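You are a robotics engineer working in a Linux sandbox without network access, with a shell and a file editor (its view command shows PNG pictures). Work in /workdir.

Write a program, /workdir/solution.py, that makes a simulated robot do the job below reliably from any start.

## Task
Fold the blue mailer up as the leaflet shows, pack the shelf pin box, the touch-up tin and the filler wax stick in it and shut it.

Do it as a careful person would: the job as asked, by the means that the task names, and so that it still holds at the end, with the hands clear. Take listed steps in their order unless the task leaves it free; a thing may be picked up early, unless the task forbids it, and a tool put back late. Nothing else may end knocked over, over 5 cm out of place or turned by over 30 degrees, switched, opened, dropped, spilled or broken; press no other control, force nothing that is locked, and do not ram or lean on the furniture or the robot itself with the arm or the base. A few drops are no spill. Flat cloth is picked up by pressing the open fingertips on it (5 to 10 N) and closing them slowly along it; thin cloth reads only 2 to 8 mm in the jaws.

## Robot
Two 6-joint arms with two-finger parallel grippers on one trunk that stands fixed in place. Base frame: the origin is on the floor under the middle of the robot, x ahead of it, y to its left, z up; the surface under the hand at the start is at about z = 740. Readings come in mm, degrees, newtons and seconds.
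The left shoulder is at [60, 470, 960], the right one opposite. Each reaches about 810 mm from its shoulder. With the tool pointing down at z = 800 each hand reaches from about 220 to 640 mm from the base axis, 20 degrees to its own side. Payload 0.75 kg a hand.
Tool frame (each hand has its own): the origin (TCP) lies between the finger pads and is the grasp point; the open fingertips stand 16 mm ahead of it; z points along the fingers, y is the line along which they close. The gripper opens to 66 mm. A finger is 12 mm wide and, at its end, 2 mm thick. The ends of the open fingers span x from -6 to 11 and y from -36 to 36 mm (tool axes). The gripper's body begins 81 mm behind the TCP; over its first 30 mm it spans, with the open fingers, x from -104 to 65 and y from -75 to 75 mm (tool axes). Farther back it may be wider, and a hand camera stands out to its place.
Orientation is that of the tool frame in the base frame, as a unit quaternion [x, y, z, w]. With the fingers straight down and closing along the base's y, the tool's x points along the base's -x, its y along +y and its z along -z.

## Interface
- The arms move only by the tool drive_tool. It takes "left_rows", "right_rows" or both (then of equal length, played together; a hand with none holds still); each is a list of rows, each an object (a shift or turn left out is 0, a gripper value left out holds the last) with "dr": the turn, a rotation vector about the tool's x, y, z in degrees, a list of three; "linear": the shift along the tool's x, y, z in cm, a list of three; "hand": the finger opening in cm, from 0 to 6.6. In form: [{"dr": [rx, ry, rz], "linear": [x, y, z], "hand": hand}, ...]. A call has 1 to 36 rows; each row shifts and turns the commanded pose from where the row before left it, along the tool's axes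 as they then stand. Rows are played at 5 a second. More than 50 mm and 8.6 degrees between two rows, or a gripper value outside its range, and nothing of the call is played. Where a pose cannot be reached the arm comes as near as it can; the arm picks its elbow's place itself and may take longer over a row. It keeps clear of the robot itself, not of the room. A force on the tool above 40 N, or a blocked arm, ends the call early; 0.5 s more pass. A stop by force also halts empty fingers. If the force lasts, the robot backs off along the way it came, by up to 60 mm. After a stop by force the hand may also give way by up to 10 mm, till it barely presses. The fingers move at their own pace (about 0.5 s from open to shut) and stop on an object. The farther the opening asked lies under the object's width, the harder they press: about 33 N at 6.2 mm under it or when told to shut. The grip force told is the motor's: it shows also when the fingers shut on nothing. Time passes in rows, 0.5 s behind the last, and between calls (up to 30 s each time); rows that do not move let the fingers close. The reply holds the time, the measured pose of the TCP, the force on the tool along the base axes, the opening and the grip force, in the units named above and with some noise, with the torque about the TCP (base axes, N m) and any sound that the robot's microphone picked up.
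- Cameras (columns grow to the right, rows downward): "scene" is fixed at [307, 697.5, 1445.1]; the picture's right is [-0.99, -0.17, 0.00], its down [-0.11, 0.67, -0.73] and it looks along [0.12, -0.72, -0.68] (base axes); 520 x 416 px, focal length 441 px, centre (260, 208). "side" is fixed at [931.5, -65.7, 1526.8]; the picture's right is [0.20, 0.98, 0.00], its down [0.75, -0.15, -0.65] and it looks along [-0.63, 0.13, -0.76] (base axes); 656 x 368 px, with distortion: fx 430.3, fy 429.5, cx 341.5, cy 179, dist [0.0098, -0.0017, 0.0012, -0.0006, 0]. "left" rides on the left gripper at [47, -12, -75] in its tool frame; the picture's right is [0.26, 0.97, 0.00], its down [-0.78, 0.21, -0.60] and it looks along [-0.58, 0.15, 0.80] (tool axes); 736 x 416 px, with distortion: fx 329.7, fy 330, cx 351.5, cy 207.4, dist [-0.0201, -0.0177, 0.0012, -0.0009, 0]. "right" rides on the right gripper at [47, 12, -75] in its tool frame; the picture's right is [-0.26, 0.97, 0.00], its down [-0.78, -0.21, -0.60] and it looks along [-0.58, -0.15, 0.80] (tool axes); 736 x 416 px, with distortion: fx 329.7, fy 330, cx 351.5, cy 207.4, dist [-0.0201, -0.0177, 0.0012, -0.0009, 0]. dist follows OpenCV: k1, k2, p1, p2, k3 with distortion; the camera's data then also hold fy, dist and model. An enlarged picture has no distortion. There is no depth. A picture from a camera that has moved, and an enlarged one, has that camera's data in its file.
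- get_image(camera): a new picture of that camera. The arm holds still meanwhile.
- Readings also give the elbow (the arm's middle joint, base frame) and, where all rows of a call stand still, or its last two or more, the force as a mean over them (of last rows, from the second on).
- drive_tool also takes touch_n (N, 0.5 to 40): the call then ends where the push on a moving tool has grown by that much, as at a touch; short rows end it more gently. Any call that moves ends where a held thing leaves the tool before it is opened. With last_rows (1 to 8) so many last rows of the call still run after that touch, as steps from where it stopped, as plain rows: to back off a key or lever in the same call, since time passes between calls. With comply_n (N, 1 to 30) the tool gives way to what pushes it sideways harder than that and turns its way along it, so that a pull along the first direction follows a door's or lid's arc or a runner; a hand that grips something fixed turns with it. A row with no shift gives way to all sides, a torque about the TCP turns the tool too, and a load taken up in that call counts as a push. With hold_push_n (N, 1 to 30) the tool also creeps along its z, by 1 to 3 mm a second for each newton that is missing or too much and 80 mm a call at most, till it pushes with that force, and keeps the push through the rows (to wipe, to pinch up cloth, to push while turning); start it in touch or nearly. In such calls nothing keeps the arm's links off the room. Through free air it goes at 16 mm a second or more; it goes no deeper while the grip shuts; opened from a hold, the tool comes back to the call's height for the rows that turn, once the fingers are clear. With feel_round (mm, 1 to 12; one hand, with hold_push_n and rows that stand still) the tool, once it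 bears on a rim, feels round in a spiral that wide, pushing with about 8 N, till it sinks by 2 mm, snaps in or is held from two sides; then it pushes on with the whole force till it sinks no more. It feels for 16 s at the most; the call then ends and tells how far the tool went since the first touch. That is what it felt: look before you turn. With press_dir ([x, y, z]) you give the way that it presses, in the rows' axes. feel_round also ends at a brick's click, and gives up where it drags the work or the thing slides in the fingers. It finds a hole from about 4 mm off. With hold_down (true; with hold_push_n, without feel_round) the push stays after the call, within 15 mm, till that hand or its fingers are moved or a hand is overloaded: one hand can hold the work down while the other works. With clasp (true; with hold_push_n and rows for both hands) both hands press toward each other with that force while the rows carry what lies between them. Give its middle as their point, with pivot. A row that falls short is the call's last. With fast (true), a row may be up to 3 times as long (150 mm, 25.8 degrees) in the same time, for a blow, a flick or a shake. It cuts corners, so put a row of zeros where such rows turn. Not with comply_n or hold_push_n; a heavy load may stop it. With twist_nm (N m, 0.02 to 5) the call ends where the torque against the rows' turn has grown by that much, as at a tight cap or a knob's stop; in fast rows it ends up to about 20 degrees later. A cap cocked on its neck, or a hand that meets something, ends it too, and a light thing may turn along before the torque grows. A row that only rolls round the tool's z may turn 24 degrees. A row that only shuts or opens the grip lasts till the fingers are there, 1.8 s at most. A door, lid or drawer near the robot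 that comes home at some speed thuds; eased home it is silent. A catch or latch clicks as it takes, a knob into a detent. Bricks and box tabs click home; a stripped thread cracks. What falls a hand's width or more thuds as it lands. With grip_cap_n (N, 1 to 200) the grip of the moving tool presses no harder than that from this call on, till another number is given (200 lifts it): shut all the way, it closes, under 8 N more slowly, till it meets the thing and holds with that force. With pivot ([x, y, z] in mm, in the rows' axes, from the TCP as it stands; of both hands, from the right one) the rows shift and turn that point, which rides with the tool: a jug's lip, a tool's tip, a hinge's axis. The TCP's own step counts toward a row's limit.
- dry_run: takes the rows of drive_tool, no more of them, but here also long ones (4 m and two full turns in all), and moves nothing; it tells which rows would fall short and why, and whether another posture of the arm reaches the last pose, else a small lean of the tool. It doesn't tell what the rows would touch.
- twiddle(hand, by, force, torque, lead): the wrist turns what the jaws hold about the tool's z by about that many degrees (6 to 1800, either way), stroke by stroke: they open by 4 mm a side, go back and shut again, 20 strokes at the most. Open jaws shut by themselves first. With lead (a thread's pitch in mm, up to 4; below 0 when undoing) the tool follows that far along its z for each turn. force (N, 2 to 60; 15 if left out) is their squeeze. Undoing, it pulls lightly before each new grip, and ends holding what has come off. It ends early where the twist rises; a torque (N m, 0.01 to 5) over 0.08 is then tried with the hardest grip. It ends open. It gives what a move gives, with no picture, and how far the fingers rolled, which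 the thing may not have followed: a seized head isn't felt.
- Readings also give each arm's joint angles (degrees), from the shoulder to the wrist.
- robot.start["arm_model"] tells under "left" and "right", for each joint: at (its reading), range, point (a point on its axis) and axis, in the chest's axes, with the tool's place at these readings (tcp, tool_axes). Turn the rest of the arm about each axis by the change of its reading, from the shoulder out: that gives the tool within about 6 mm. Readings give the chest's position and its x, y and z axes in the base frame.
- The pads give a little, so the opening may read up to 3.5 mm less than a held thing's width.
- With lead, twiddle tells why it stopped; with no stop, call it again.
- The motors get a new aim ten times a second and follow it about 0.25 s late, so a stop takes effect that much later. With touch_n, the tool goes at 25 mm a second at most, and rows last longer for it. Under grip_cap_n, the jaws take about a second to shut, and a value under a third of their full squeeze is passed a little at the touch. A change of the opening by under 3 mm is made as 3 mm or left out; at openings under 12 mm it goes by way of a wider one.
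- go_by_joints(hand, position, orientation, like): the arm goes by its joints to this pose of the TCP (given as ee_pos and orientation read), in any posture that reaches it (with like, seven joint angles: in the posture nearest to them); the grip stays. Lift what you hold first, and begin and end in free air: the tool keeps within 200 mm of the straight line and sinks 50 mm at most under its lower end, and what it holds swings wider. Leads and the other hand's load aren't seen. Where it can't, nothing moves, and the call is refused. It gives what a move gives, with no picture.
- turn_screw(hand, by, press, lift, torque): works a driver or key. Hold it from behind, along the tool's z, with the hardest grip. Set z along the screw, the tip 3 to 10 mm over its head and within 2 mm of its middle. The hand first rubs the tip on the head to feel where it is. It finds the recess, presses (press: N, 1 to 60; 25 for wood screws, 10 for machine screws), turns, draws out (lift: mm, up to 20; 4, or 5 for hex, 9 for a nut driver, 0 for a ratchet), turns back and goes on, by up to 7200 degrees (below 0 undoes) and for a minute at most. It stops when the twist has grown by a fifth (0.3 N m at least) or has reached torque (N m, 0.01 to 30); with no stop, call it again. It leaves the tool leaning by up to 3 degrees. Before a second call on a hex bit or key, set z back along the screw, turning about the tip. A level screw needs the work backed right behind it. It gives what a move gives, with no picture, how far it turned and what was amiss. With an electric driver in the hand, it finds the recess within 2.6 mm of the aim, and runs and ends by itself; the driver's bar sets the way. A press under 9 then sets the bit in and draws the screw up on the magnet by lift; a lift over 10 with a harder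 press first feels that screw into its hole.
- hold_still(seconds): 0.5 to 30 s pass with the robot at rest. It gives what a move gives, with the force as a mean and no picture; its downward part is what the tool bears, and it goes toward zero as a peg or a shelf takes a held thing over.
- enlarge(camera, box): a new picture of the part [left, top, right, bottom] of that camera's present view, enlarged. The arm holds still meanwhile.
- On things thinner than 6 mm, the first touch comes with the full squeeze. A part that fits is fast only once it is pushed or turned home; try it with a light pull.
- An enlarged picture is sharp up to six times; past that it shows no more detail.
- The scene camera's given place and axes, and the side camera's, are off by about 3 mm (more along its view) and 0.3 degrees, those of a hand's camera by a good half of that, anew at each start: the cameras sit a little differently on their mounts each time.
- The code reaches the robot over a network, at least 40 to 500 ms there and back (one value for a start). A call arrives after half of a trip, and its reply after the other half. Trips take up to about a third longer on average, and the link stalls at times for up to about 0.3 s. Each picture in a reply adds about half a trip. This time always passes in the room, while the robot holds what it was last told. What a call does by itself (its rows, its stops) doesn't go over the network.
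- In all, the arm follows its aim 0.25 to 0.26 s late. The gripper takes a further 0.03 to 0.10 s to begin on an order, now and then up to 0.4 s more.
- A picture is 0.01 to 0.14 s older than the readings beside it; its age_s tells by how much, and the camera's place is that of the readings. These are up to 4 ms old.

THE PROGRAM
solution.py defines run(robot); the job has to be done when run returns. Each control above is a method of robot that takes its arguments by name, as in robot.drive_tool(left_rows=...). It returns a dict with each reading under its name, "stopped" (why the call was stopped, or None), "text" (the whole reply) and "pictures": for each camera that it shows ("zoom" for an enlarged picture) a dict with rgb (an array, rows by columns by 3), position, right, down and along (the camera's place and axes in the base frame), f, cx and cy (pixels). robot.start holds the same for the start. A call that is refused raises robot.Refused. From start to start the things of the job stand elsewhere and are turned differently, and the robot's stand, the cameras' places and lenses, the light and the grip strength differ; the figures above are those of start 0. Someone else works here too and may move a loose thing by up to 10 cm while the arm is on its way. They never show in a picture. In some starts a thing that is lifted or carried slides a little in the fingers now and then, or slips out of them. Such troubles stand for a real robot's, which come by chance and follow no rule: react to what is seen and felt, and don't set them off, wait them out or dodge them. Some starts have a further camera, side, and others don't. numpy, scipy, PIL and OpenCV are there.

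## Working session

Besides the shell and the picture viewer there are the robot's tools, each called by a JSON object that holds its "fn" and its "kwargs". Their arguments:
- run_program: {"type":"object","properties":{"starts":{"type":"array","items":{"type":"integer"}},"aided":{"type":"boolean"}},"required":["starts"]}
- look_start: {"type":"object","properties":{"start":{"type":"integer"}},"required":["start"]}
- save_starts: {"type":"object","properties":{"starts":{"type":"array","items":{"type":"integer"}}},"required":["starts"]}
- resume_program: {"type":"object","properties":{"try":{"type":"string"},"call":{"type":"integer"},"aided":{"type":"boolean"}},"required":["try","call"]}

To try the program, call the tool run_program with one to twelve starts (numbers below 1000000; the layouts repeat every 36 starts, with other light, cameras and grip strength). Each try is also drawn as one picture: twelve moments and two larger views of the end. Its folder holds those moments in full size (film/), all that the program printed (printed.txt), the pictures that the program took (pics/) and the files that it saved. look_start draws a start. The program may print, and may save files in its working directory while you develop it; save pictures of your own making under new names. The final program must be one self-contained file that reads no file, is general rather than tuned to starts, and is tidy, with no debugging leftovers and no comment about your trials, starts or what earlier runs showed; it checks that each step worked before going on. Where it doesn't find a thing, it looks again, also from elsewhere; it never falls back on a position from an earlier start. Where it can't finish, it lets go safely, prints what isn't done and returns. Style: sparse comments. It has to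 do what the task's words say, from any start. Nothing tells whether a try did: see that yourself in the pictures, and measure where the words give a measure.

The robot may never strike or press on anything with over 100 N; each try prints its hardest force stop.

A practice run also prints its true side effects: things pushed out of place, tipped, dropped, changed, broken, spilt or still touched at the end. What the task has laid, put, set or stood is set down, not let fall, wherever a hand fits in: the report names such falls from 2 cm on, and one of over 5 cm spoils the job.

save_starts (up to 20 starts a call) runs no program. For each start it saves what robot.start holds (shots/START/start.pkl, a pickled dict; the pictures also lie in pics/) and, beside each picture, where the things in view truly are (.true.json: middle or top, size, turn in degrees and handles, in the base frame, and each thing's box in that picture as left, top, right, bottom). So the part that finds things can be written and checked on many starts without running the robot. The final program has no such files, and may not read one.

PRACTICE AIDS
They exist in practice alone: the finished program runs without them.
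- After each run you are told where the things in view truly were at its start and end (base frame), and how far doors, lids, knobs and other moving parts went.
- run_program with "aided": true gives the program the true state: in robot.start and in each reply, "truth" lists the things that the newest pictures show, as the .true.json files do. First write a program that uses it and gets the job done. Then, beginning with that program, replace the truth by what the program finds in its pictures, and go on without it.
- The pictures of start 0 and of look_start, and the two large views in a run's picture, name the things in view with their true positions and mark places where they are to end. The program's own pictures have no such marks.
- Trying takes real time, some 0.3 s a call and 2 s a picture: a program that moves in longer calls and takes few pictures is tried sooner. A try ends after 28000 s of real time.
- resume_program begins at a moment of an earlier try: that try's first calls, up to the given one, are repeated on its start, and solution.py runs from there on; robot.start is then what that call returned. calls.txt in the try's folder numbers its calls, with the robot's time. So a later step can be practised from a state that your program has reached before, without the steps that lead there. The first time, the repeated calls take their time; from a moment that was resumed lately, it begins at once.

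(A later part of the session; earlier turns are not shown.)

View /tmp/a.png

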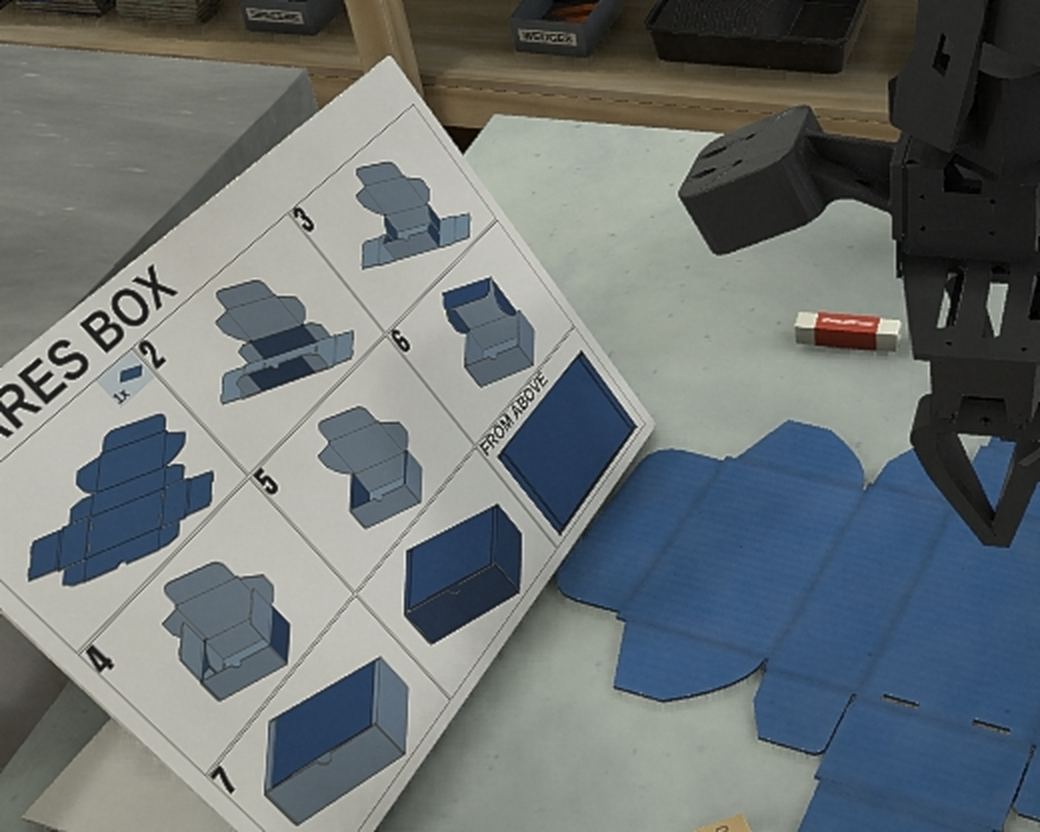

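View /tmp/b.png

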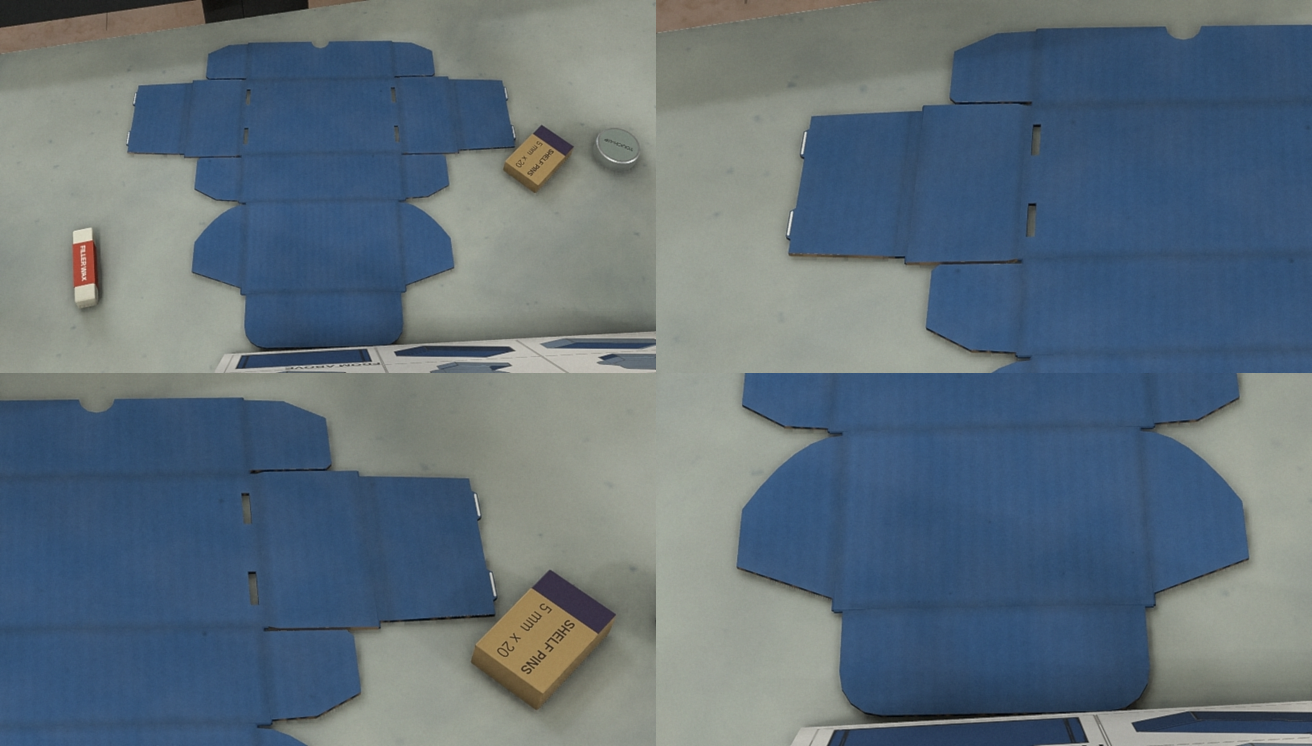

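View /workdir/runs/003_start0/film.png

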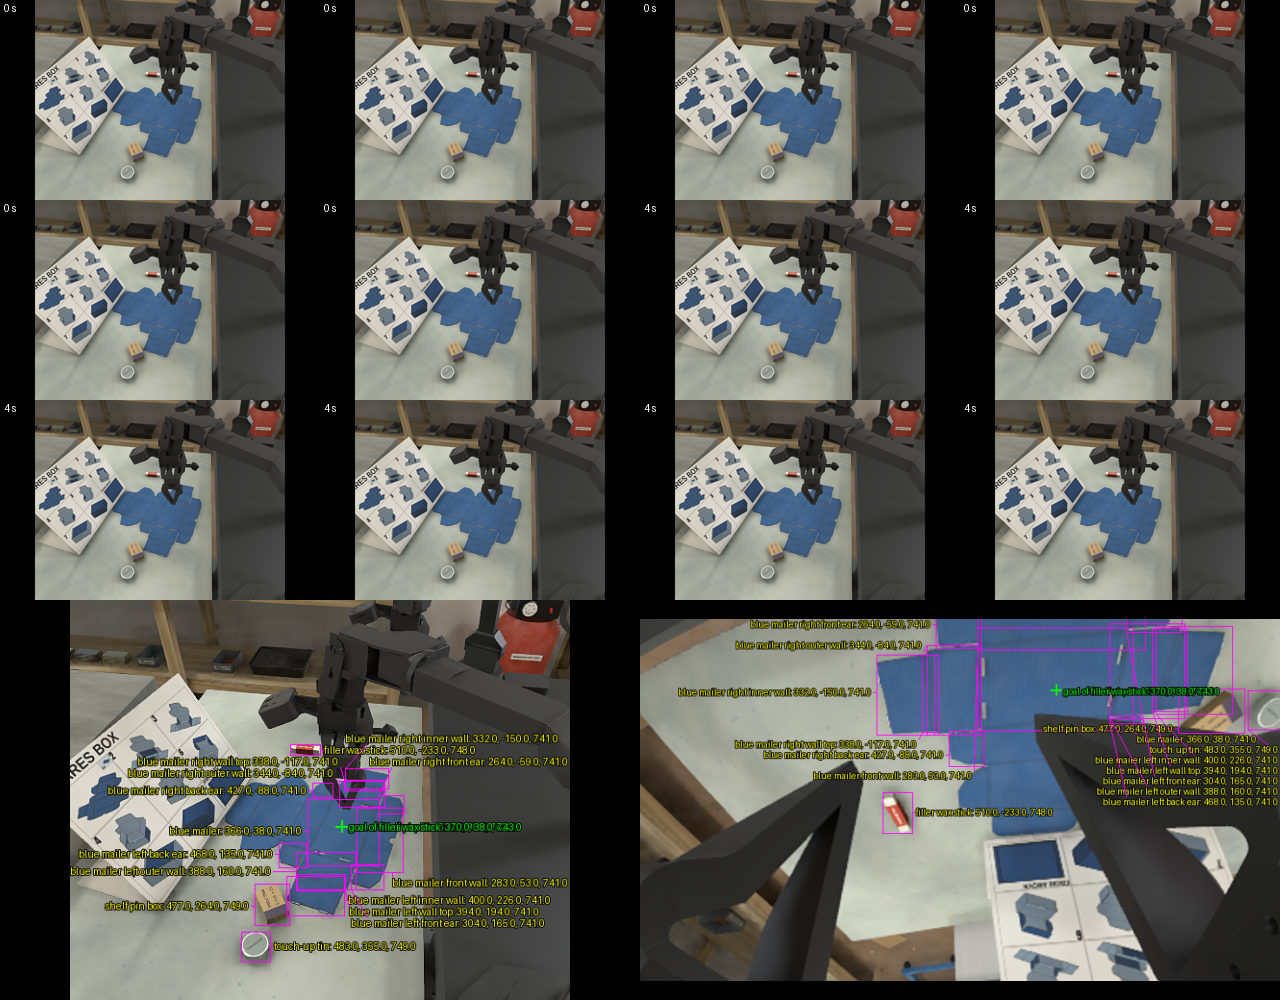

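```bash
cd /workdir; python3 - <<'E'
from PIL import Image, ImageDraw
W=Image.new('RGB',(6*300,6*200))
for i in range(36):
    im=Image.open(f'shots/{i}/pics/000_scene.png'); 
    im.thumbnail((300,200)); d=ImageDraw.Draw(im); d.text((2,2),str(i),fill=(255,255,0))
    W.paste(im,((i%6)*300,(i//6)*200))
W.save('/tmp/a.png')
E
cat runs/003_start0/printed.txt | head -30 | cut -c1-260
```

```text
{'name': 'blue mailer', 'centre': [366.0, 38.0, 741.0], 'size': [186.0, 108.0, 3.0], 'yaw': -100.0, 'tilt': 0, 'foot_top_z': [740.0, 743.0]}
{'name': 'shelf pin box', 'centre': [477.0, 264.0, 749.0], 'size': [70.0, 44.0, 18.0], 'yaw': -55.0, 'tilt': 0, 'foot_top_z': [740.0, 758.0]}
{'name': 'blue mailer inside', 'top': [370.0, 38.0, 743.0], 'size': [142.0, 81.0], 'yaw': -100.0}
{'name': 'touch-up tin', 'centre': [483.0, 355.0, 749.0], 'size': [48.0, 48.0, 18.0], 'yaw': -128.0, 'tilt': 0, 'foot_top_z': [740.0, 758.0]}
{'name': 'filler wax stick', 'centre': [510.0, -233.0, 748.0], 'size': [80.0, 20.0, 17.0], 'yaw': 2.0, 'tilt': 0, 'foot_top_z': [740.0, 757.0]}
{'name': 'blue mailer left inner wall', 'centre': [400.0, 226.0, 741.0], 'handles': [[404.0, 248.0, 741.0]], 'moves': 'turns', 'axis': [0.98, -0.18, 0.0], 'pivot': [395.0, 197.0, 741.0], 'now': 0.0, 'shut_open': [90.0, 0.0]}
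{'name': 'blue mailer left wall top', 'centre': [394.0, 194.0, 741.0], 'moves': 'turns', 'axis': [0.98, -0.18, 0.0], 'pivot': [393.0, 190.0, 741.0], 'now': 0.0, 'shut_open': [90.0, 0.0]}
{'name': 'blue mailer right front ear', 'centre': [264.0, -59.0, 741.0], 'handles': [[264.0, -77.0, 741.0]], 'moves': 'turns', 'axis': [-0.98, 0.18, 0.0], 'pivot': [266.0, -35.0, 741.0], 'now': -0.0, 'shut_open': [90.0, 0.0]}
{'name': 'blue mailer left front ear', 'centre': [304.0, 165.0, 741.0], 'handles': [[311.0, 182.0, 741.0]], 'moves': 'turns', 'axis': [0.98, -0.18, 0.0], 'pivot': [298.0, 142.0, 741.0], 'now': -0.0, 'shut_open': [90.0, 0.0]}
{'name': 'blue mailer left outer wall', 'centre': [388.0, 160.0, 741.0], 'moves': 'turns', 'axis': [0.98, -0.18, 0.0], 'pivot': [382.0, 130.0, 741.0], 'now': -0.0, 'shut_open': [90.0, 0.0]}
{'name': 'blue mailer right outer wall', 'centre': [344.0, -84.0, 741.0], 'moves': 'turns', 'axis': [-0.98, 0.18, 0.0], 'pivot': [349.0, -53.0, 741.0], 'now': -0.0, 'shut_open': [90.0, 0.0]}
{'name': 'blue mailer right wall top', 'centre': [338.0, -117.0, 741.0], 'moves': 'turns', 'axis': [-0.98, 0.18, 0.0], 'pivot': [338.0, -113.0, 741.0], 'now': 0.0, 'shut_open': [90.0, 0.0]}
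{'name': 'blue mailer right inner wall', 'centre': [332.0, -150.0, 741.0], 'handles': [[328.0, -172.0, 741.0]], 'moves': 'turns', 'axis': [-0.98, 0.18, 0.0], 'pivot': [337.0, -120.0, 741.0], 'now': 0.0, 'shut_open': [90.0, 0.0]}
{'name': 'blue mailer front wall', 'centre': [283.0, 53.0, 741.0], 'moves': 'turns', 'axis': [0.18, 0.98, 0.0], 'pivot': [313.0, 48.0, 741.0], 'now': 0.0, 'shut_open': [90.0, 0.0]}
{'name': 'blue mailer left back ear', 'centre': [468.0, 135.0, 741.0], 'handles': [[467.0, 154.0, 741.0]], 'moves': 'turns', 'axis': [0.98, -0.18, 0.0], 'pivot': [466.0, 112.0, 741.0], 'now': 0.0, 'shut_open': [90.0, 0.0]}
{'name': 'blue mailer right back ear', 'centre': [427.0, -88.0, 741.0], 'handles': [[420.0, -106.0, 741.0]], 'moves': 'turns', 'axis': [-0.98, 0.18, 0.0], 'pivot': [434.0, -65.0, 741.0], 'now': 0.0, 'shut_open': [90.0, 0.0]}
{'position': array([ 307. ,  697.5, 1445.1]), 'right': array([-0.986 , -0.1666,  0.    ]), 'down': array([-0.1138,  0.6738, -0.7301]), 'along': array([ 0.1216, -0.7199, -0.6834]), 'f': 765.0, 'cx': 450.7, 'cy': 256.5, 'age_s': 0.058, 'rgb': (416, 520, 3)} 1.73
{'position': array([ 230.3,  -71.4, 1131.6]), 'right': array([ 0.2543,  0.9671, -0.0116]), 'down': array([ 0.7799, -0.198 ,  0.5938]), 'along': array([ 0.5719, -0.1601, -0.8045]), 'f': 693.8, 'cx': 15.7, 'cy': -47.8, 'age_s': 0.055, 'rgb': (416, 736, 3)} 2.10 
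{'position': array([ 298.1,  223.8, 1126.1]), 'right': array([-0.2549,  0.9669,  0.01  ]), 'down': array([0.7823, 0.2001, 0.5899]), 'along': array([ 0.5685,  0.1581, -0.8074]), 'f': 603.0, 'cx': 742.5, 'cy': -4.1, 'age_s': 0.04, 'rgb': (416, 736, 3)} 1.83 time
{'position': array([ 931.5,  -65.7, 1526.8]), 'right': array([0.198 , 0.9802, 0.    ]), 'down': array([ 0.7468, -0.1508, -0.6477]), 'along': array([-0.6349,  0.1282, -0.7619]), 'f': 823.7, 'cx': 330.7, 'cy': 55.5, 'age_s': 0.075, 'rgb': (373, 656, 3)} 1.91 tim
{'position': array([ 931.5,  -65.7, 1526.8]), 'right': array([0.198 , 0.9802, 0.    ]), 'down': array([ 0.7468, -0.1508, -0.6477]), 'along': array([-0.6349,  0.1282, -0.7619]), 'f': 1686.5, 'cx': 549.1, 'cy': 55.1, 'age_s': 0.078, 'rgb': (373, 656, 3)} 3.92 ti
{'position': array([ 931.5,  -65.7, 1526.8]), 'right': array([0.198 , 0.9802, 0.    ]), 'down': array([ 0.7468, -0.1508, -0.6477]), 'along': array([-0.6349,  0.1282, -0.7619]), 'f': 1686.5, 'cx': 118.2, 'cy': 55.1, 'age_s': 0.091, 'rgb': (373, 656, 3)} 3.92 ti
{'position': array([ 931.5,  -65.7, 1526.8]), 'right': array([0.198 , 0.9802, 0.    ]), 'down': array([ 0.7468, -0.1508, -0.6477]), 'along': array([-0.6349,  0.1282, -0.7619]), 'f': 1607.4, 'cx': 352.2, 'cy': -227.9, 'age_s': 0.047, 'rgb': (373, 656, 3)} 3.74 
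```

View /tmp/a.png

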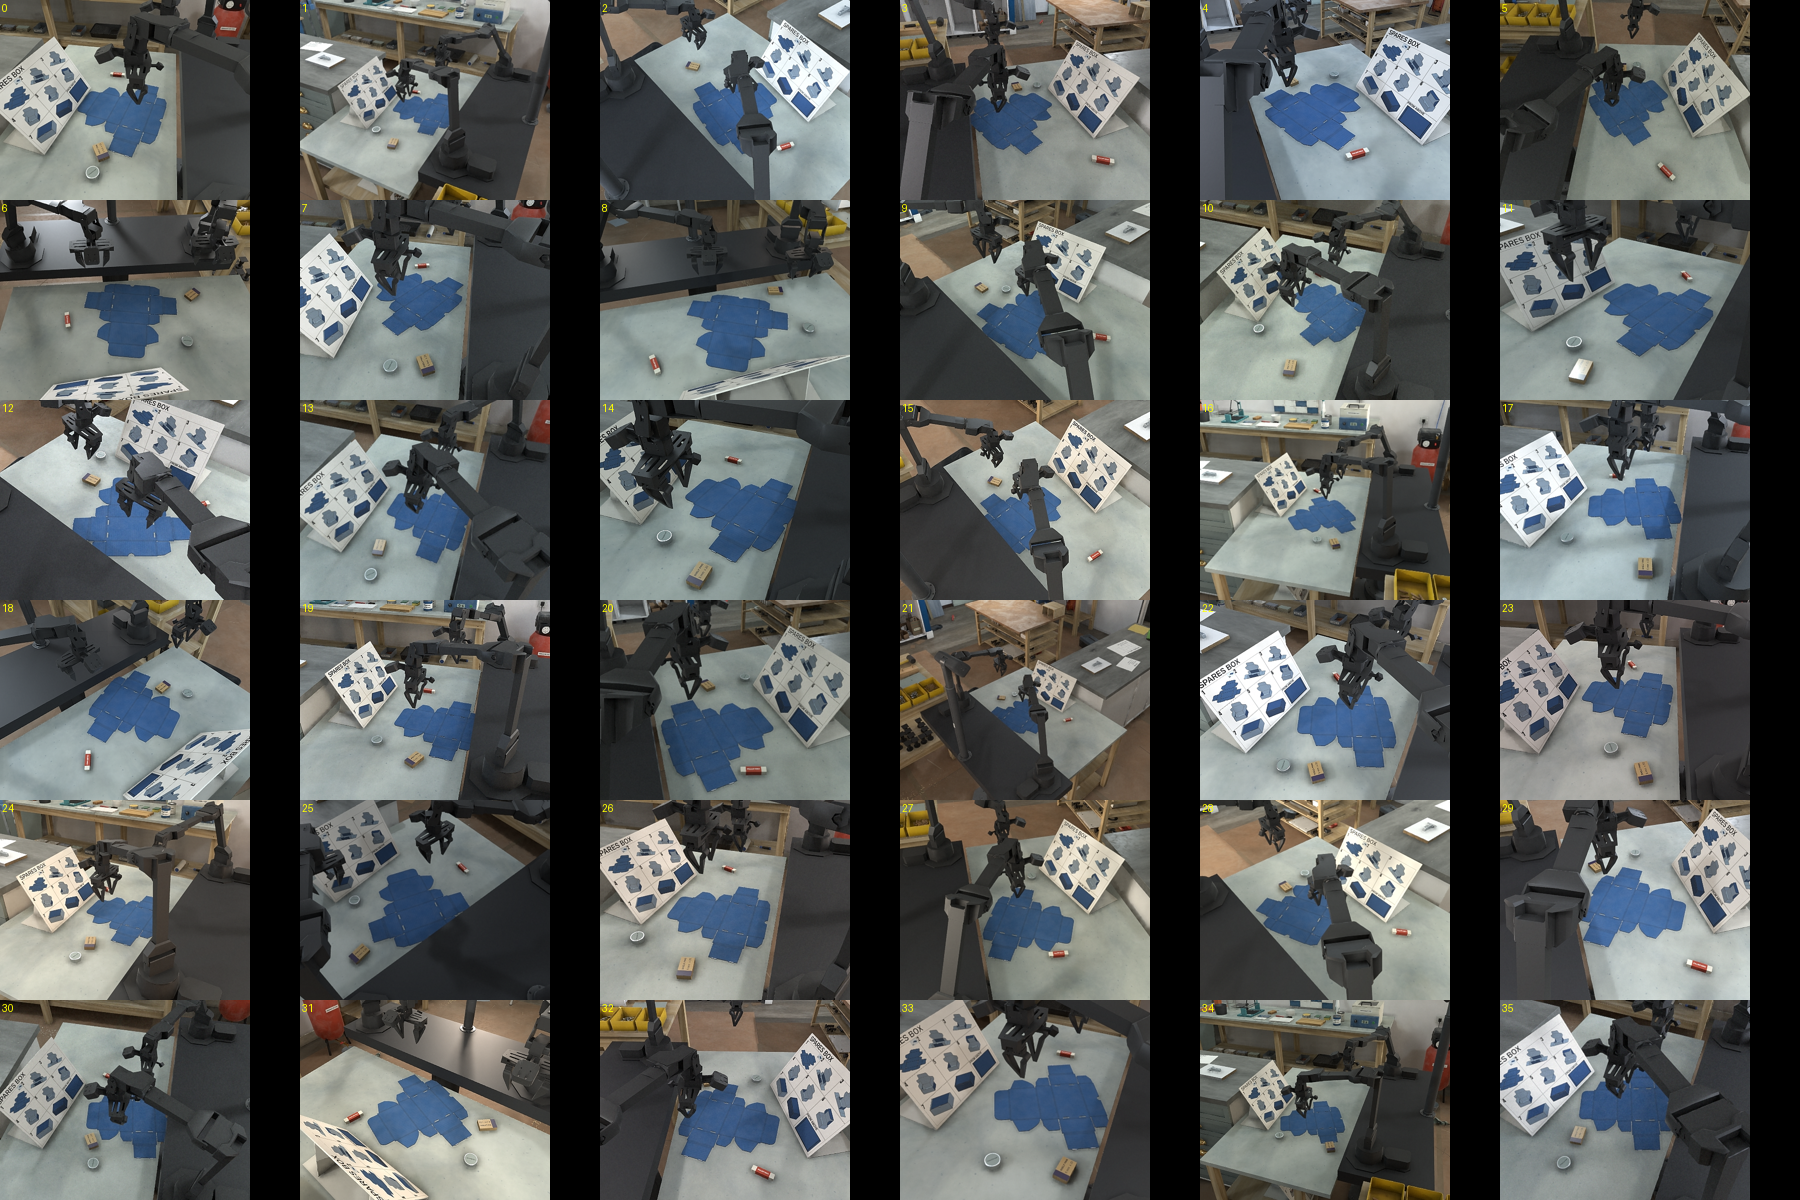

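```bash
cd /workdir; which gcc g++ cc clang 2>/dev/null; pip list 2>/dev/null | head -30; cat > solution.py <<'E'
import numpy as np, os, time, sys
from PIL import Image
from scipy.spatial.transform import Rotation as Ro
def run(robot):
    print(os.getcwd(), os.path.exists('/workdir/start0'), [m for m in dir(robot) if not m.startswith('_')])
    t=time.time()
    r=robot.drive_tool(left_rows=[{}]*2)
    print(r['text'], list(r.keys()), list(r['pictures']), time.time()-t)
    def sh(tag,r): print(tag,r['t'],r['left_ee_pos'],r['left_orientation'],r['left_wrist_force'],r['stopped'],round(time.time()-t,1))
    sh('s',robot.start)
    for i in range(2):
        r=robot.drive_tool(left_rows=[{}]*2); sh('z',r)
    for i in range(4):
        r=robot.drive_tool(left_rows=[{'linear':[0,0,2.5]}]*2); sh('d50',r)
    for i in range(6):
        r=robot.drive_tool(left_rows=[{'linear':[0,0,-0.2]}]); sh('u2',r)
    for i in range(6):
        r=robot.drive_tool(left_rows=[{'linear':[0,-0.2,0]}]); sh('y-2',r)
    r=robot.hold_still(seconds=2); sh('hold',r)
    for i in range(2):
        r=robot.drive_tool(left_rows=[{'linear':[0,-2.5,0]}]*2); sh('y-50',r)
    for i in range(2):
        r=robot.drive_tool(left_rows=[{'linear':[0,2.5,0]}]*2); sh('y+50',r)
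    r=robot.dry_run(left_rows=[{'linear':[-50,0,0]}]); print(r)
    r=robot.get_image(camera='left'); print(r['text'],list(r.keys()),time.time()-t)
    n=0
    for b in ([60,100,160,180],[20,150,120,230],[100,130,200,210],[60,190,160,270]):
        pass
    r=robot.enlarge(camera='scene',box=[0,20,260,300]); Image.fromarray(r['pictures']['zoom']['rgb']).save('z0.png')
    for j,(y0,y1) in enumerate([(40,140),(100,200),(170,270)]):
        for i,(x0,x1) in enumerate([(0,125),(100,225)]):
            r=robot.enlarge(camera='scene',box=[x0,y0+20,x1,y1+20]); Image.fromarray(r['pictures']['zoom']['rgb']).save(f'l{j}{i}.png')
    print(time.time()-t)
E
```

```text
(no output)
```

{"fn": "run_program", "kwargs": {"starts": [22]}}

```text
start 22: the program ran to its end; ended at 26 s after 33 calls; force stops 0; side effects: none; picture: runs/004_start22/film.png
truly, at the start (base frame, mm): blue mailer middle [376.0, 13.0, 741.0], turned -62.0 degrees; shelf pin box middle [430.0, 319.0, 749.0], turned -45.0 degrees; blue mailer inside top [379.0, 14.0, 743.0], turned -62.0 degrees; touch-up tin middle [541.0, 353.0, 749.0], turned -71.0 degrees; filler wax stick middle [595.0, -181.0, 748.0], turned -36.0 degrees; blue mailer right front ear middle [354.0, -127.0, 741.0], turned to -0.0 degrees (shut 90.0, open 0.0); blue mailer left back ear middle [397.0, 152.0, 741.0], turned to 0.0 degrees (shut 90.0, open 0.0); blue mailer front wall middle [301.0, -26.0, 741.0], turned to 0.0 degrees (shut 90.0, open 0.0); blue mailer right outer wall middle [433.0, -97.0, 741.0], turned to -0.0 degrees (shut 90.0, open 0.0); blue mailer left wall top middle [303.0, 153.0, 741.0], turned to 0.0 degrees (shut 90.0, open 0.0); blue mailer left inner wall middle [287.0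, 182.0, 741.0], turned to 0.0 degrees (shut 90.0, open 0.0); blue mailer left outer wall middle [318.0, 123.0, 741.0], turned to -0.0 degrees (shut 90.0, open 0.0); blue mailer right wall top middle [449.0, -127.0, 741.0], turned to 0.0 degrees (shut 90.0, open 0.0); blue mailer left lid wing middle [476.0, 183.0, 741.0], turned to 0.0 degrees (shut 90.0, open 0.0); blue mailer right inner wall middle [464.0, -157.0, 741.0], turned to 0.0 degrees (shut 90.0, open 0.0); blue mailer right back ear middle [502.0, -50.0, 741.0], turned to 0.0 degrees (shut 90.0, open 0.0)
truly, at the end (base frame, mm): blue mailer middle [376.0, 13.0, 741.0], turned -62.0 degrees; shelf pin box middle [430.0, 319.0, 749.0], turned -45.0 degrees; blue mailer inside top [379.0, 14.0, 743.0], turned -62.0 degrees; touch-up tin middle [541.0, 353.0, 749.0], turned -71.0 degrees; filler wax stick middle [595.0, -181.0, 748.0], turned -36.0 degrees; blue mailer left back ear middle [397.0, 152.0, 741.0], turned to 0.0 degrees (shut 90.0, open 0.0); blue mailer left wall top middle [303.0, 153.0, 741.0], turned to 0.0 degrees (shut 90.0, open 0.0); blue mailer left inner wall middle [287.0, 182.0, 741.0], turned to 0.0 degrees (shut 90.0, open 0.0); blue mailer left outer wall middle [318.0, 123.0, 741.0], turned to -0.0 degrees (shut 90.0, open 0.0); blue mailer left lid wing middle [476.0, 183.0, 741.0], turned to 0.0 degrees (shut 90.0, open 0.0); blue mailer left front ear middle [249.0, 75.0, 741.0], turned to -0.0 degrees (shut 90.0, open 0.0); blue mailer back wall middle [451.0, 52.0, 741.0], turned to -0.0 degrees (shut 90.0, open 0.0); blue mailer lid middle [524.0, 90.0, 741.0], turned to -0.0 degrees (shut 90.0, open 0.0); blue mailer front wall middle [301.0, -26.0, 741.0], turned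 to 0.0 degrees (shut 90.0, open 0.0); blue mailer tuck flap middle [594.0, 127.0, 741.0], turned to -0.0 degrees (shut 90.0, open 0.0); blue mailer right front ear middle [354.0, -127.0, 741.0], turned to -0.0 degrees (shut 90.0, open 0.0)
truly, parts that move: blue mailer right front ear turns from 90 (shut) to 0 (open) degrees: -0 at the start, -0 to -0 on the way, -0 at the end; blue mailer left back ear turns from 90 (shut) to 0 (open) degrees: 0 at the start, 0 to 0 on the way, 0 at the end; blue mailer front wall turns from 90 (shut) to 0 (open) degrees: 0 at the start, 0 to 0 on the way, 0 at the end; blue mailer right outer wall turns from 90 (shut) to 0 (open) degrees: -0 at the start, -0 to -0 on the way, -0 at the end; blue mailer left wall top turns from 90 (shut) to 0 (open) degrees: 0 at the start, 0 to 0 on the way, 0 at the end; blue mailer left inner wall turns from 90 (shut) to 0 (open) degrees: 0 at the start, 0 to 0 on the way, 0 at the end; blue mailer left outer wall turns from 90 (shut) to 0 (open) degrees: -0 at the start, -0 to -0 on the way, -0 at the end; blue mailer right wall top turns from 90 (shut) to 0 (open) degrees: 0 at the start, 0 to 0 on the way, 0 at the end
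.0 [365.4, 203.4, 1029.9] [0.001, 1.0, 0.004, -0.004] [0.0, -0.3, 0.2] None 0.4
z 2.0 [365.4, 203.4, 1029.9] [0.001, 1.0, 0.004, -0.004] [0.7, 0.3, 0.0] None 0.9
z 3.0 [365.4, 203.4, 1029.9] [0.001, 1.0, 0.004, -0.004] [0.1, -0.1, -0.1] None 1.3
d50 4.0 [365.6, 203.2, 987.3] [0.001, 1.0, -0.001, 0.001] [1.6, -0.2, 2.7] None 1.8
d50 5.1 [365.2, 203.3, 937.1] [0.001, 1.0, -0.001, 0.002] [1.1, -1.6, 3.0] None 2.2
d50 6.1 [365.3, 203.0, 886.9] [0.001, 1.0, -0.001, 0.002] [2.1, -1.7, 2.9] None 2.9
d50 7.1 [366.7, 201.2, 839.5] [0.0, 1.0, -0.001, 0.002] [0.8, 0.2, 1.4] None 3.3
u2 7.9 [366.2, 201.2, 838.7] [0.001, 1.0, -0.001, 0.002] [1.8, -1.3, 1.4] None 3.7
u2 8.8 [365.9, 201.5, 838.4] [0.001, 1.0, 0.0, 0.001] [1.5, -1.4, 1.1] None 4.1
u2 9.6 [365.1, 202.3, 838.1] [0.001, 1.0, 0.002, -0.001] [1.1, -1.0, 0.1] None 4.4
u2 10.4 [364.3, 203.1, 838.0] [0.001, 1.0, 0.003, -0.003] [1.5, -1.4, -0.2] None 4.8
u2 11.2 [363.4, 203.9, 838.1] [0.001, 1.0, 0.005, -0.005] [1.6, -0.8, -1.8] None 5.3
u2 12.0 [362.7, 204.4, 838.0] [0.001, 1.0, 0.007, -0.007] [-1.7, 0.8, -2.2] None 5.6
y-2 12.8 [362.3, 204.2, 838.2] [0.001, 1.0, 0.007, -0.007] [-2.3, 2.6, -1.3] None 6.0
y-2 13.6 [362.3, 202.8, 839.6] [0.001, 1.0, 0.007, -0.007] [-3.2, 3.7, -1.5] None 6.3
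y-2 14.4 [361.8, 201.6, 840.1] [0.001, 1.0, 0.007, -0.007] [-3.6, 4.4, -2.0] None 6.7
y-2 15.2 [363.1, 198.4, 842.4] [0.001, 1.0, 0.005, -0.004] [-4.9, 4.5, -0.5] None 7.0
y-2 16.1 [362.7, 196.2, 843.6] [0.001, 1.0, 0.004, -0.003] [-4.5, 4.3, 0.7] None 7.4
y-2 16.9 [363.8, 194.4, 845.2] [0.001, 1.0, 0.004, -0.003] [-4.7, 5.7, 0.1] None 8.0
hold 19.5 [364.3, 194.1, 845.5] [0.001, 1.0, 0.003, -0.002] [-4.5, 4.5, 0.3] None 9.1
y-50 20.5 [362.5, 145.6, 845.3] [0.001, 1.0, 0.003, -0.002] [-6.0, 6.2, -0.5] None 9.6
y-50 21.5 [363.7, 94.2, 844.6] [0.001, 1.0, 0.004, -0.002] [-6.3, 6.9, 0.5] None 10.1
y+50 22.5 [363.2, 144.6, 832.6] [0.0, 1.0, 0.015, -0.012] [5.8, -6.5, -2.3] None 10.7
y+50 23.6 [363.5, 191.9, 832.6] [0.0, 1.0, 0.012, -0.012] [6.4, -4.9, -2.7] None 11.2
{'stopped': None, 'text': 'left hand would fall short: row 1 (row 1: joint 2 at its end (1 is at the shoulder); short by 272.0 mm and 0.0 degrees; no clear posture reaches the last pose from here)', 'left hand would fall short': 'row 1 (row 1: joint 2 at its end (1 is at the shoulder); short by 272.0 mm and 0.0 degrees; no clear posture reaches the last pose from here)', 'pictures': {}}
taken ['stopped', 'text', 'taken', 'pictures'] 11.927393674850464
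15.574775457382202
```

```bash
cd /workdir; head -30 runs/004_start22/printed.txt | cut -c1-600; python3 - <<'E'
from PIL import Image
W=Image.new('RGB',(1040,1248))
for j in range(3):
    for i in range(2): W.paste(Image.open(f'runs/004_start22/l{j}{i}.png'),(i*520,j*416))
W.save('/tmp/a.png')
E
ls runs/004_start22/pics | wc -l; ls runs/004_start22/pics | head -20; python3 -c "
import importlib
for m in ['mujoco','numba','matplotlib','skimage','sklearn','torch']:
    try: importlib.import_module(m); print(m,'ok')
    except Exception as e: print(m,'no')"
```

```text
/workdir/runs/004_start22 True ['Refused', 'start']
t: 1.0
left_ee_pos: [365.4, 203.4, 1029.9]
left_orientation: [0.001, 1.0, 0.004, -0.004]
left_wrist_force: [0.7, 0.0, -0.4]
left_mean force: [0.11, -0.18, -0.17]
left_ft_torque: [-0.09, 0.01, 0.0]
left_finger_gap: 65.9
left_gripper_force: 0.1
left_joint angles: [41.1, 9.5, 0.0, 83.6, 0.0, 87.6, 41.0]
left_elbow: [142.0, 399.2, 1246.0]
right_ee_pos: [337.4, -105.7, 1024.8]
right_orientation: [-0.001, 1.0, -0.005, -0.006]
right_wrist_force: [-2.7, -2.0, -1.8]
right_mean force: [-2.41, -2.41, -1.73]
right_ft_torque: [0.13, -0.14, 0.02]
right_finger_gap: 65.9
right_gripper_force: 0.2
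right_joint angles: [52.6, 20.6, 0.0, 68.6, 0.2, 91.8, 52.5]
right_elbow: [157.9, -342.1, 1220.1]
left joints allow a turn about the tool's z of: [210.0, -130.0]
chest position: [-0.1, 0.1, 959.9]
chest axes: [[1.0, 0.0, 0.0], [0.0, 1.0, 0.0], [0.0, 0.0, 1.0]] ['stopped', 'text', 't', 'left_ee_pos', 'left_orientation', 'left_wrist_force', 'left_mean force', 'left_ft_torque', 'left_finger_gap', 'left_gripper_force', 'left_joint angles', 'left_elbow', 'right_ee_pos', 'right_orientation', 'right_wrist_force', 'right_mean force', 'right_ft_torque', 'right_finger_gap', 'right_gripper_force', 'right_joint angles', 'right_elbow', "left joints allow a turn about the tool's z of", 'chest position', 'chest axes', 'pictures'] [] 0.4237356185913086
s 0.0 [365.4, 203.4, 1029.9] [0.001, 1.0, 0.004, -0.004] [0.0, -0.3, 0.2] None 0.4
z 2.0 [365.4, 203.4, 1029.9] [0.001, 1.0, 0.004, -0.004] [0.7, 0.3, 0.0] None 0.9
z 3.0 [365.4, 203.4, 1029.9] [0.001, 1.0, 0.004, -0.004] [0.1, -0.1, -0.1] None 1.3
d50 4.0 [365.6, 203.2, 987.3] [0.001, 1.0, -0.001, 0.001] [1.6, -0.2, 2.7] None 1.8
d50 5.1 [365.2, 203.3, 937.1] [0.001, 1.0, -0.001, 0.002] [1.1, -1.6, 3.0] None 2.2
d50 6.1 [365.3, 203.0, 886.9] [0.001, 1.0, -0.001, 0.002] [2.1, -1.7, 2.9] None 2.9
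d50 7.1 [366.7, 201.2, 839.5] [0.0, 1.0, -0.001, 0.002] [0.8, 0.2, 1.4] None 3.3
24
000_left.json
000_left.png
000_right.json
000_right.png
000_scene.json
000_scene.png
000_side.json
000_side.png
030_left.json
030_left.png
031_zoom.json
031_zoom.png
032_zoom.json
032_zoom.png
033_zoom.json
033_zoom.png
034_zoom.json
034_zoom.png
035_zoom.json
035_zoom.png
mujoco ok
numba no
matplotlib no
skimage no
sklearn no
torch no
```

View /tmp/a.png

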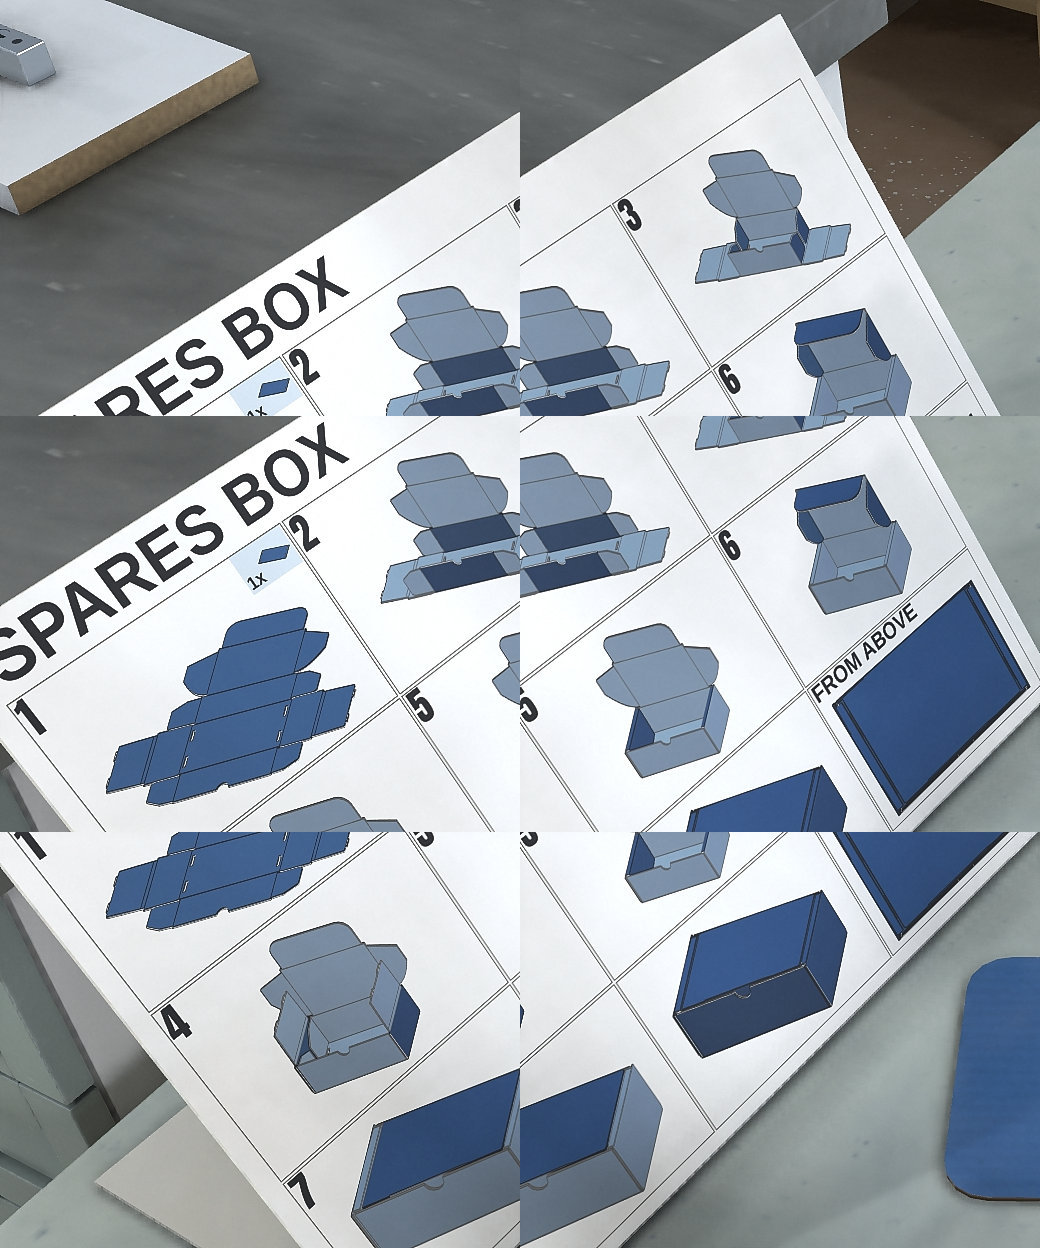

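```bash
cd /workdir; python3 -c "import mujoco; print(mujoco.__version__)"; mkdir -p dev; cat > dev/u.py <<'E'
import numpy as np, json, cv2, pickle, glob, os
from PIL import Image
def loadpic(path):
    j=json.load(open(path[:-4]+'.json')); p={k:(np.array(v) if isinstance(v,list) else v) for k,v in j.items()}
    p['rgb']=np.array(Image.open(path).convert('RGB')); return p
def proj(p,X):
    X=np.asarray(X,float); d=X-p['position']
    R=np.array([p['right'],p['down'],p['along']],float); U,_,V=np.linalg.svd(R); R=U@V
    c=d@R.T; x=c[...,0]/c[...,2]; y=c[...,1]/c[...,2]
    if 'dist' in p:
        k1,k2,p1,p2,k3=p['dist']; r2=x*x+y*y; f=1+k1*r2+k2*r2*r2+k3*r2**3
        x,y=x*f+2*p1*x*y+p2*(r2+2*x*x), y*f+p1*(r2+2*y*y)+2*p2*x*y
    return np.stack([p['f']*x+p['cx'],p.get('fy',p['f'])*y+p['cy']],-1)
def rect(p,c,ang,ur,vr,z,s):
    # picture: right = -v, up = +u
    u=np.arange(ur[1],ur[0],-1/s); v=np.arange(vr[1],vr[0],-1/s); V,U=np.meshgrid(v,u)
    ca,sa=np.cos(ang),np.sin(ang)
    X=np.stack([c[0]+ca*U-sa*V,c[1]+sa*U+ca*V,np.full_like(U,z)],-1)
    q=proj(p,X).astype(np.float32)-0.5
    return cv2.remap(p['rgb'],q[...,0],q[...,1],cv2.INTER_CUBIC)
E
cat runs/003_start0/pics/004_zoom.json; python3 - <<'E'
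import sys; sys.path.insert(0,'/workdir/dev')
from u import *
ps=[loadpic(f'/workdir/runs/003_start0/pics/00{i}_zoom.png') for i in (4,5,6,7)]
s=3
out=None
for p in ps:
    r=rect(p,(365.8,38.3),np.radians(-10.3),(-130,300),(-235,235),743,s)
    m=cv2.erode((r.sum(2)>0).astype(np.uint8),np.ones((9,9)))>0
    if out is None: out=r
    else: out[m]=r[m]
out=np.ascontiguousarray(out)
for u in range(-120,300,20):
    y=int((300-u)*s); cv2.line(out,(0,y),(12,y),(255,255,0)); cv2.putText(out,str(u),(14,y+4),0,0.4,(255,255,0))
    for v in range(-220,235,20): cv2.circle(out,(int((235-v)*s),y),1,(255,255,0),-1)
for v in range(-220,235,20):
    x=int((235-v)*s); cv2.putText(out,str(v),(x-12,14),0,0.4,(255,255,0))
Image.fromarray(out).save('/tmp/a.png')
E
```

```text
3.10.0
{"position": [931.5, -65.7, 1526.8], "right": [0.198, 0.9802, 0.0], "down": [0.7468, -0.1508, -0.6477], "along": [-0.6349, 0.1282, -0.7619], "f": 823.7, "cx": 330.7, "cy": 55.5, "age_s": 0.075}
```

View /tmp/a.png

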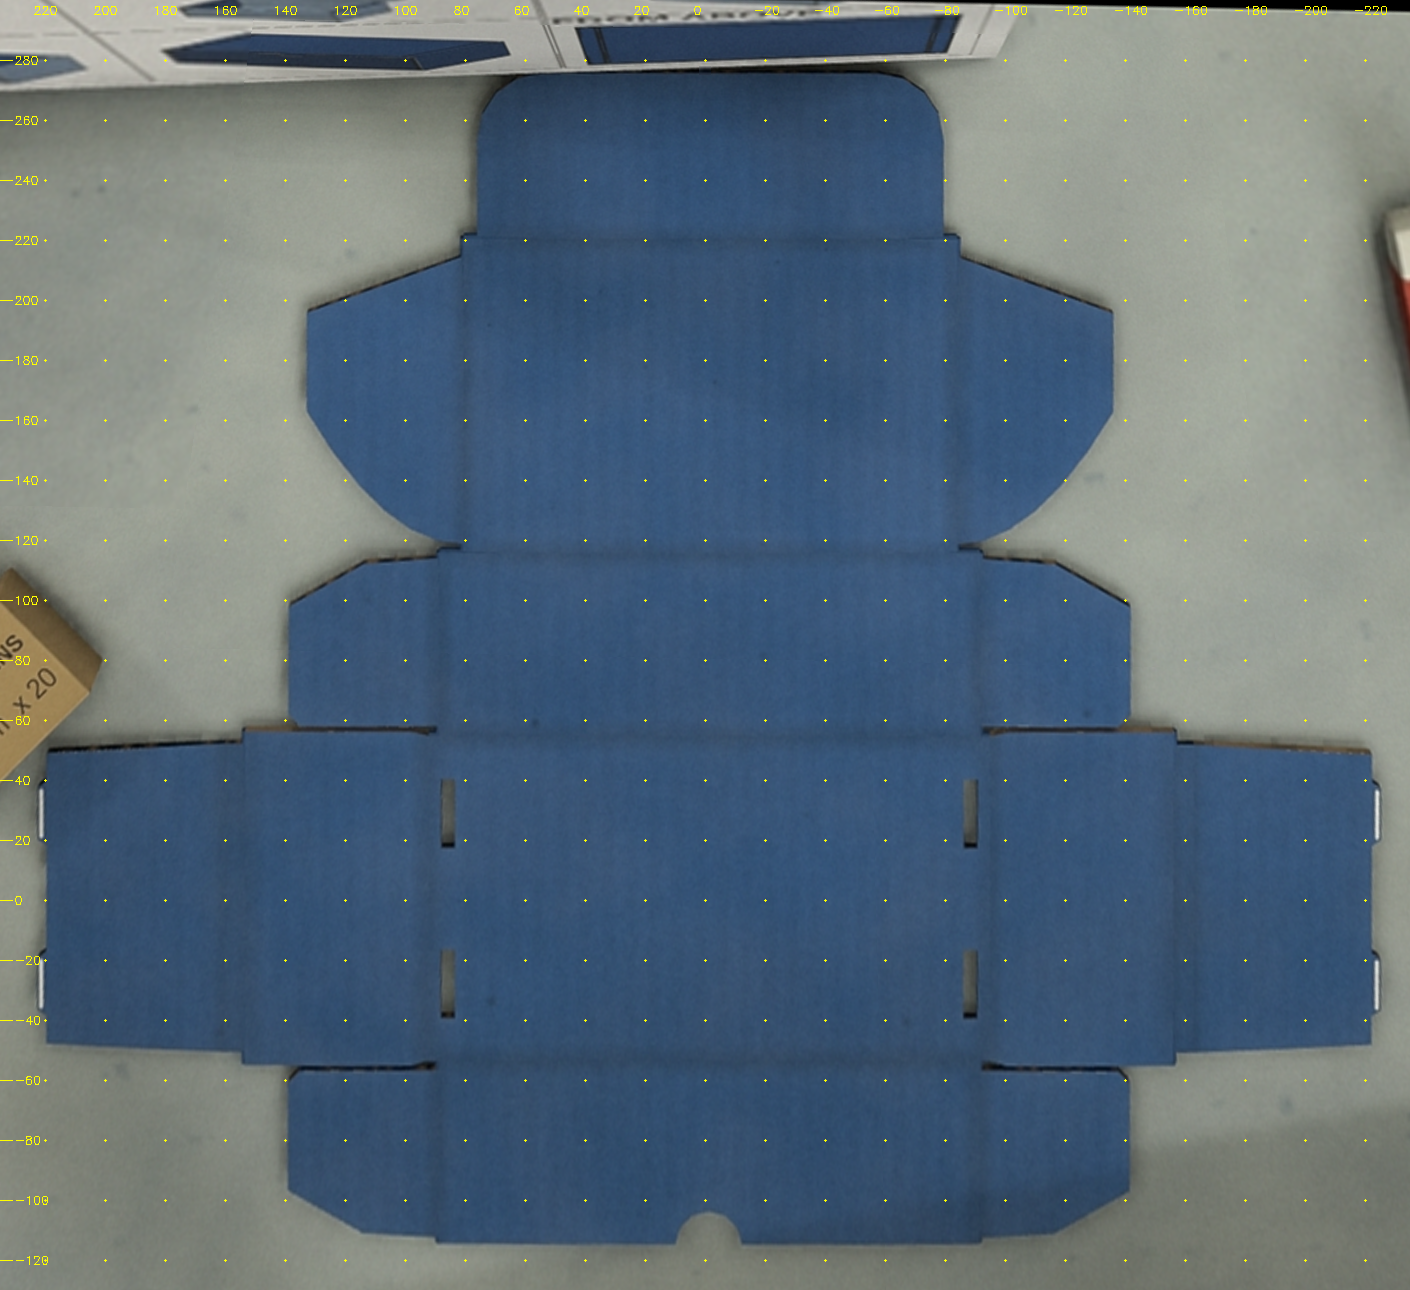

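```bash
cd /workdir; python3 - <<'E'
import json,pickle,numpy as np,collections
A=collections.defaultdict(list)
for i in range(36):
    T={}
    for c in ['scene','side','left','right']:
        d=json.load(open(f'shots/{i}/pics/000_{c}.true.json'))
        d=d if isinstance(d,list) else d.get('things',d)
        for t in d: T[t['name']]=t
    m=T['blue mailer']; c=np.array(m['centre'])
    try:
        d=np.array(T['blue mailer left inner wall']['centre'])-T['blue mailer right inner wall']['centre']; a=np.arctan2(d[1],d[0])-np.pi/2
    except KeyError: a=np.radians(m['yaw']+90)
    R=np.array([[np.cos(a),np.sin(a),0],[-np.sin(a),np.cos(a),0],[0,0,1]])
    for n,t in T.items():
        if 'pivot' in t:
            A[n].append(np.r_[R@(t['pivot']-c),R@(t['centre']-c),R@t['axis']])
np.set_printoptions(precision=1,suppress=True)
for n in sorted(A): print(n,len(A[n]),np.mean(A[n],0))
E
```

```text
blue mailer back wall 24 [54.   0.1  0.  84.6  0.   0.   0.  -1.   0. ]
blue mailer front wall 33 [-54.   -0.1   0.  -84.3  -0.1   0.   -0.    1.    0. ]
blue mailer left back ear 20 [ 85.2  89.9   0.   83.2 113.7   0.    1.   -0.    0. ]
blue mailer left front ear 14 [-85.4  89.8   0.  -83.3 113.6   0.    1.    0.    0. ]
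blue mailer left inner wall 30 [ -0.1 161.1   0.   -0.1 191.1   0.    1.   -0.    0. ]
blue mailer left lid wing 15 [165.8  82.1   0.  167.8 104.5   0.    1.    0.    0. ]
blue mailer left outer wall 24 [ -0.1  93.3   0.   -0.1 123.9   0.    1.    0.    0. ]
blue mailer left wall top 29 [ -0.1 154.3   0.   -0.1 157.9   0.    1.    0.    0. ]
blue mailer lid 12 [114.8  -0.    0.  167.5  -0.1   0.    0.   -1.    0. ]
blue mailer right back ear 33 [  85.3  -89.9    0.    83.1 -113.6    0.    -1.    -0.     0. ]
blue mailer right front ear 36 [ -85.2  -90.     0.   -83.2 -113.8    0.    -1.    -0.     0. ]
blue mailer right inner wall 36 [   0.  -161.1    0.     0.  -191.1    0.    -1.    -0.     0. ]
blue mailer right lid wing 17 [ 165.7  -82.     0.   167.7 -104.3    0.    -1.    -0.     0. ]
blue mailer right outer wall 36 [  -0.   -93.3    0.     0.1 -124.     0.    -1.    -0.     0. ]
blue mailer right wall top 36 [  -0.1 -154.3    0.     0.1 -157.9    0.    -1.    -0.     0. ]
blue mailer tuck flap 1 [219.1   0.4   0.  246.    0.2   0.    0.   -1.    0. ]
```

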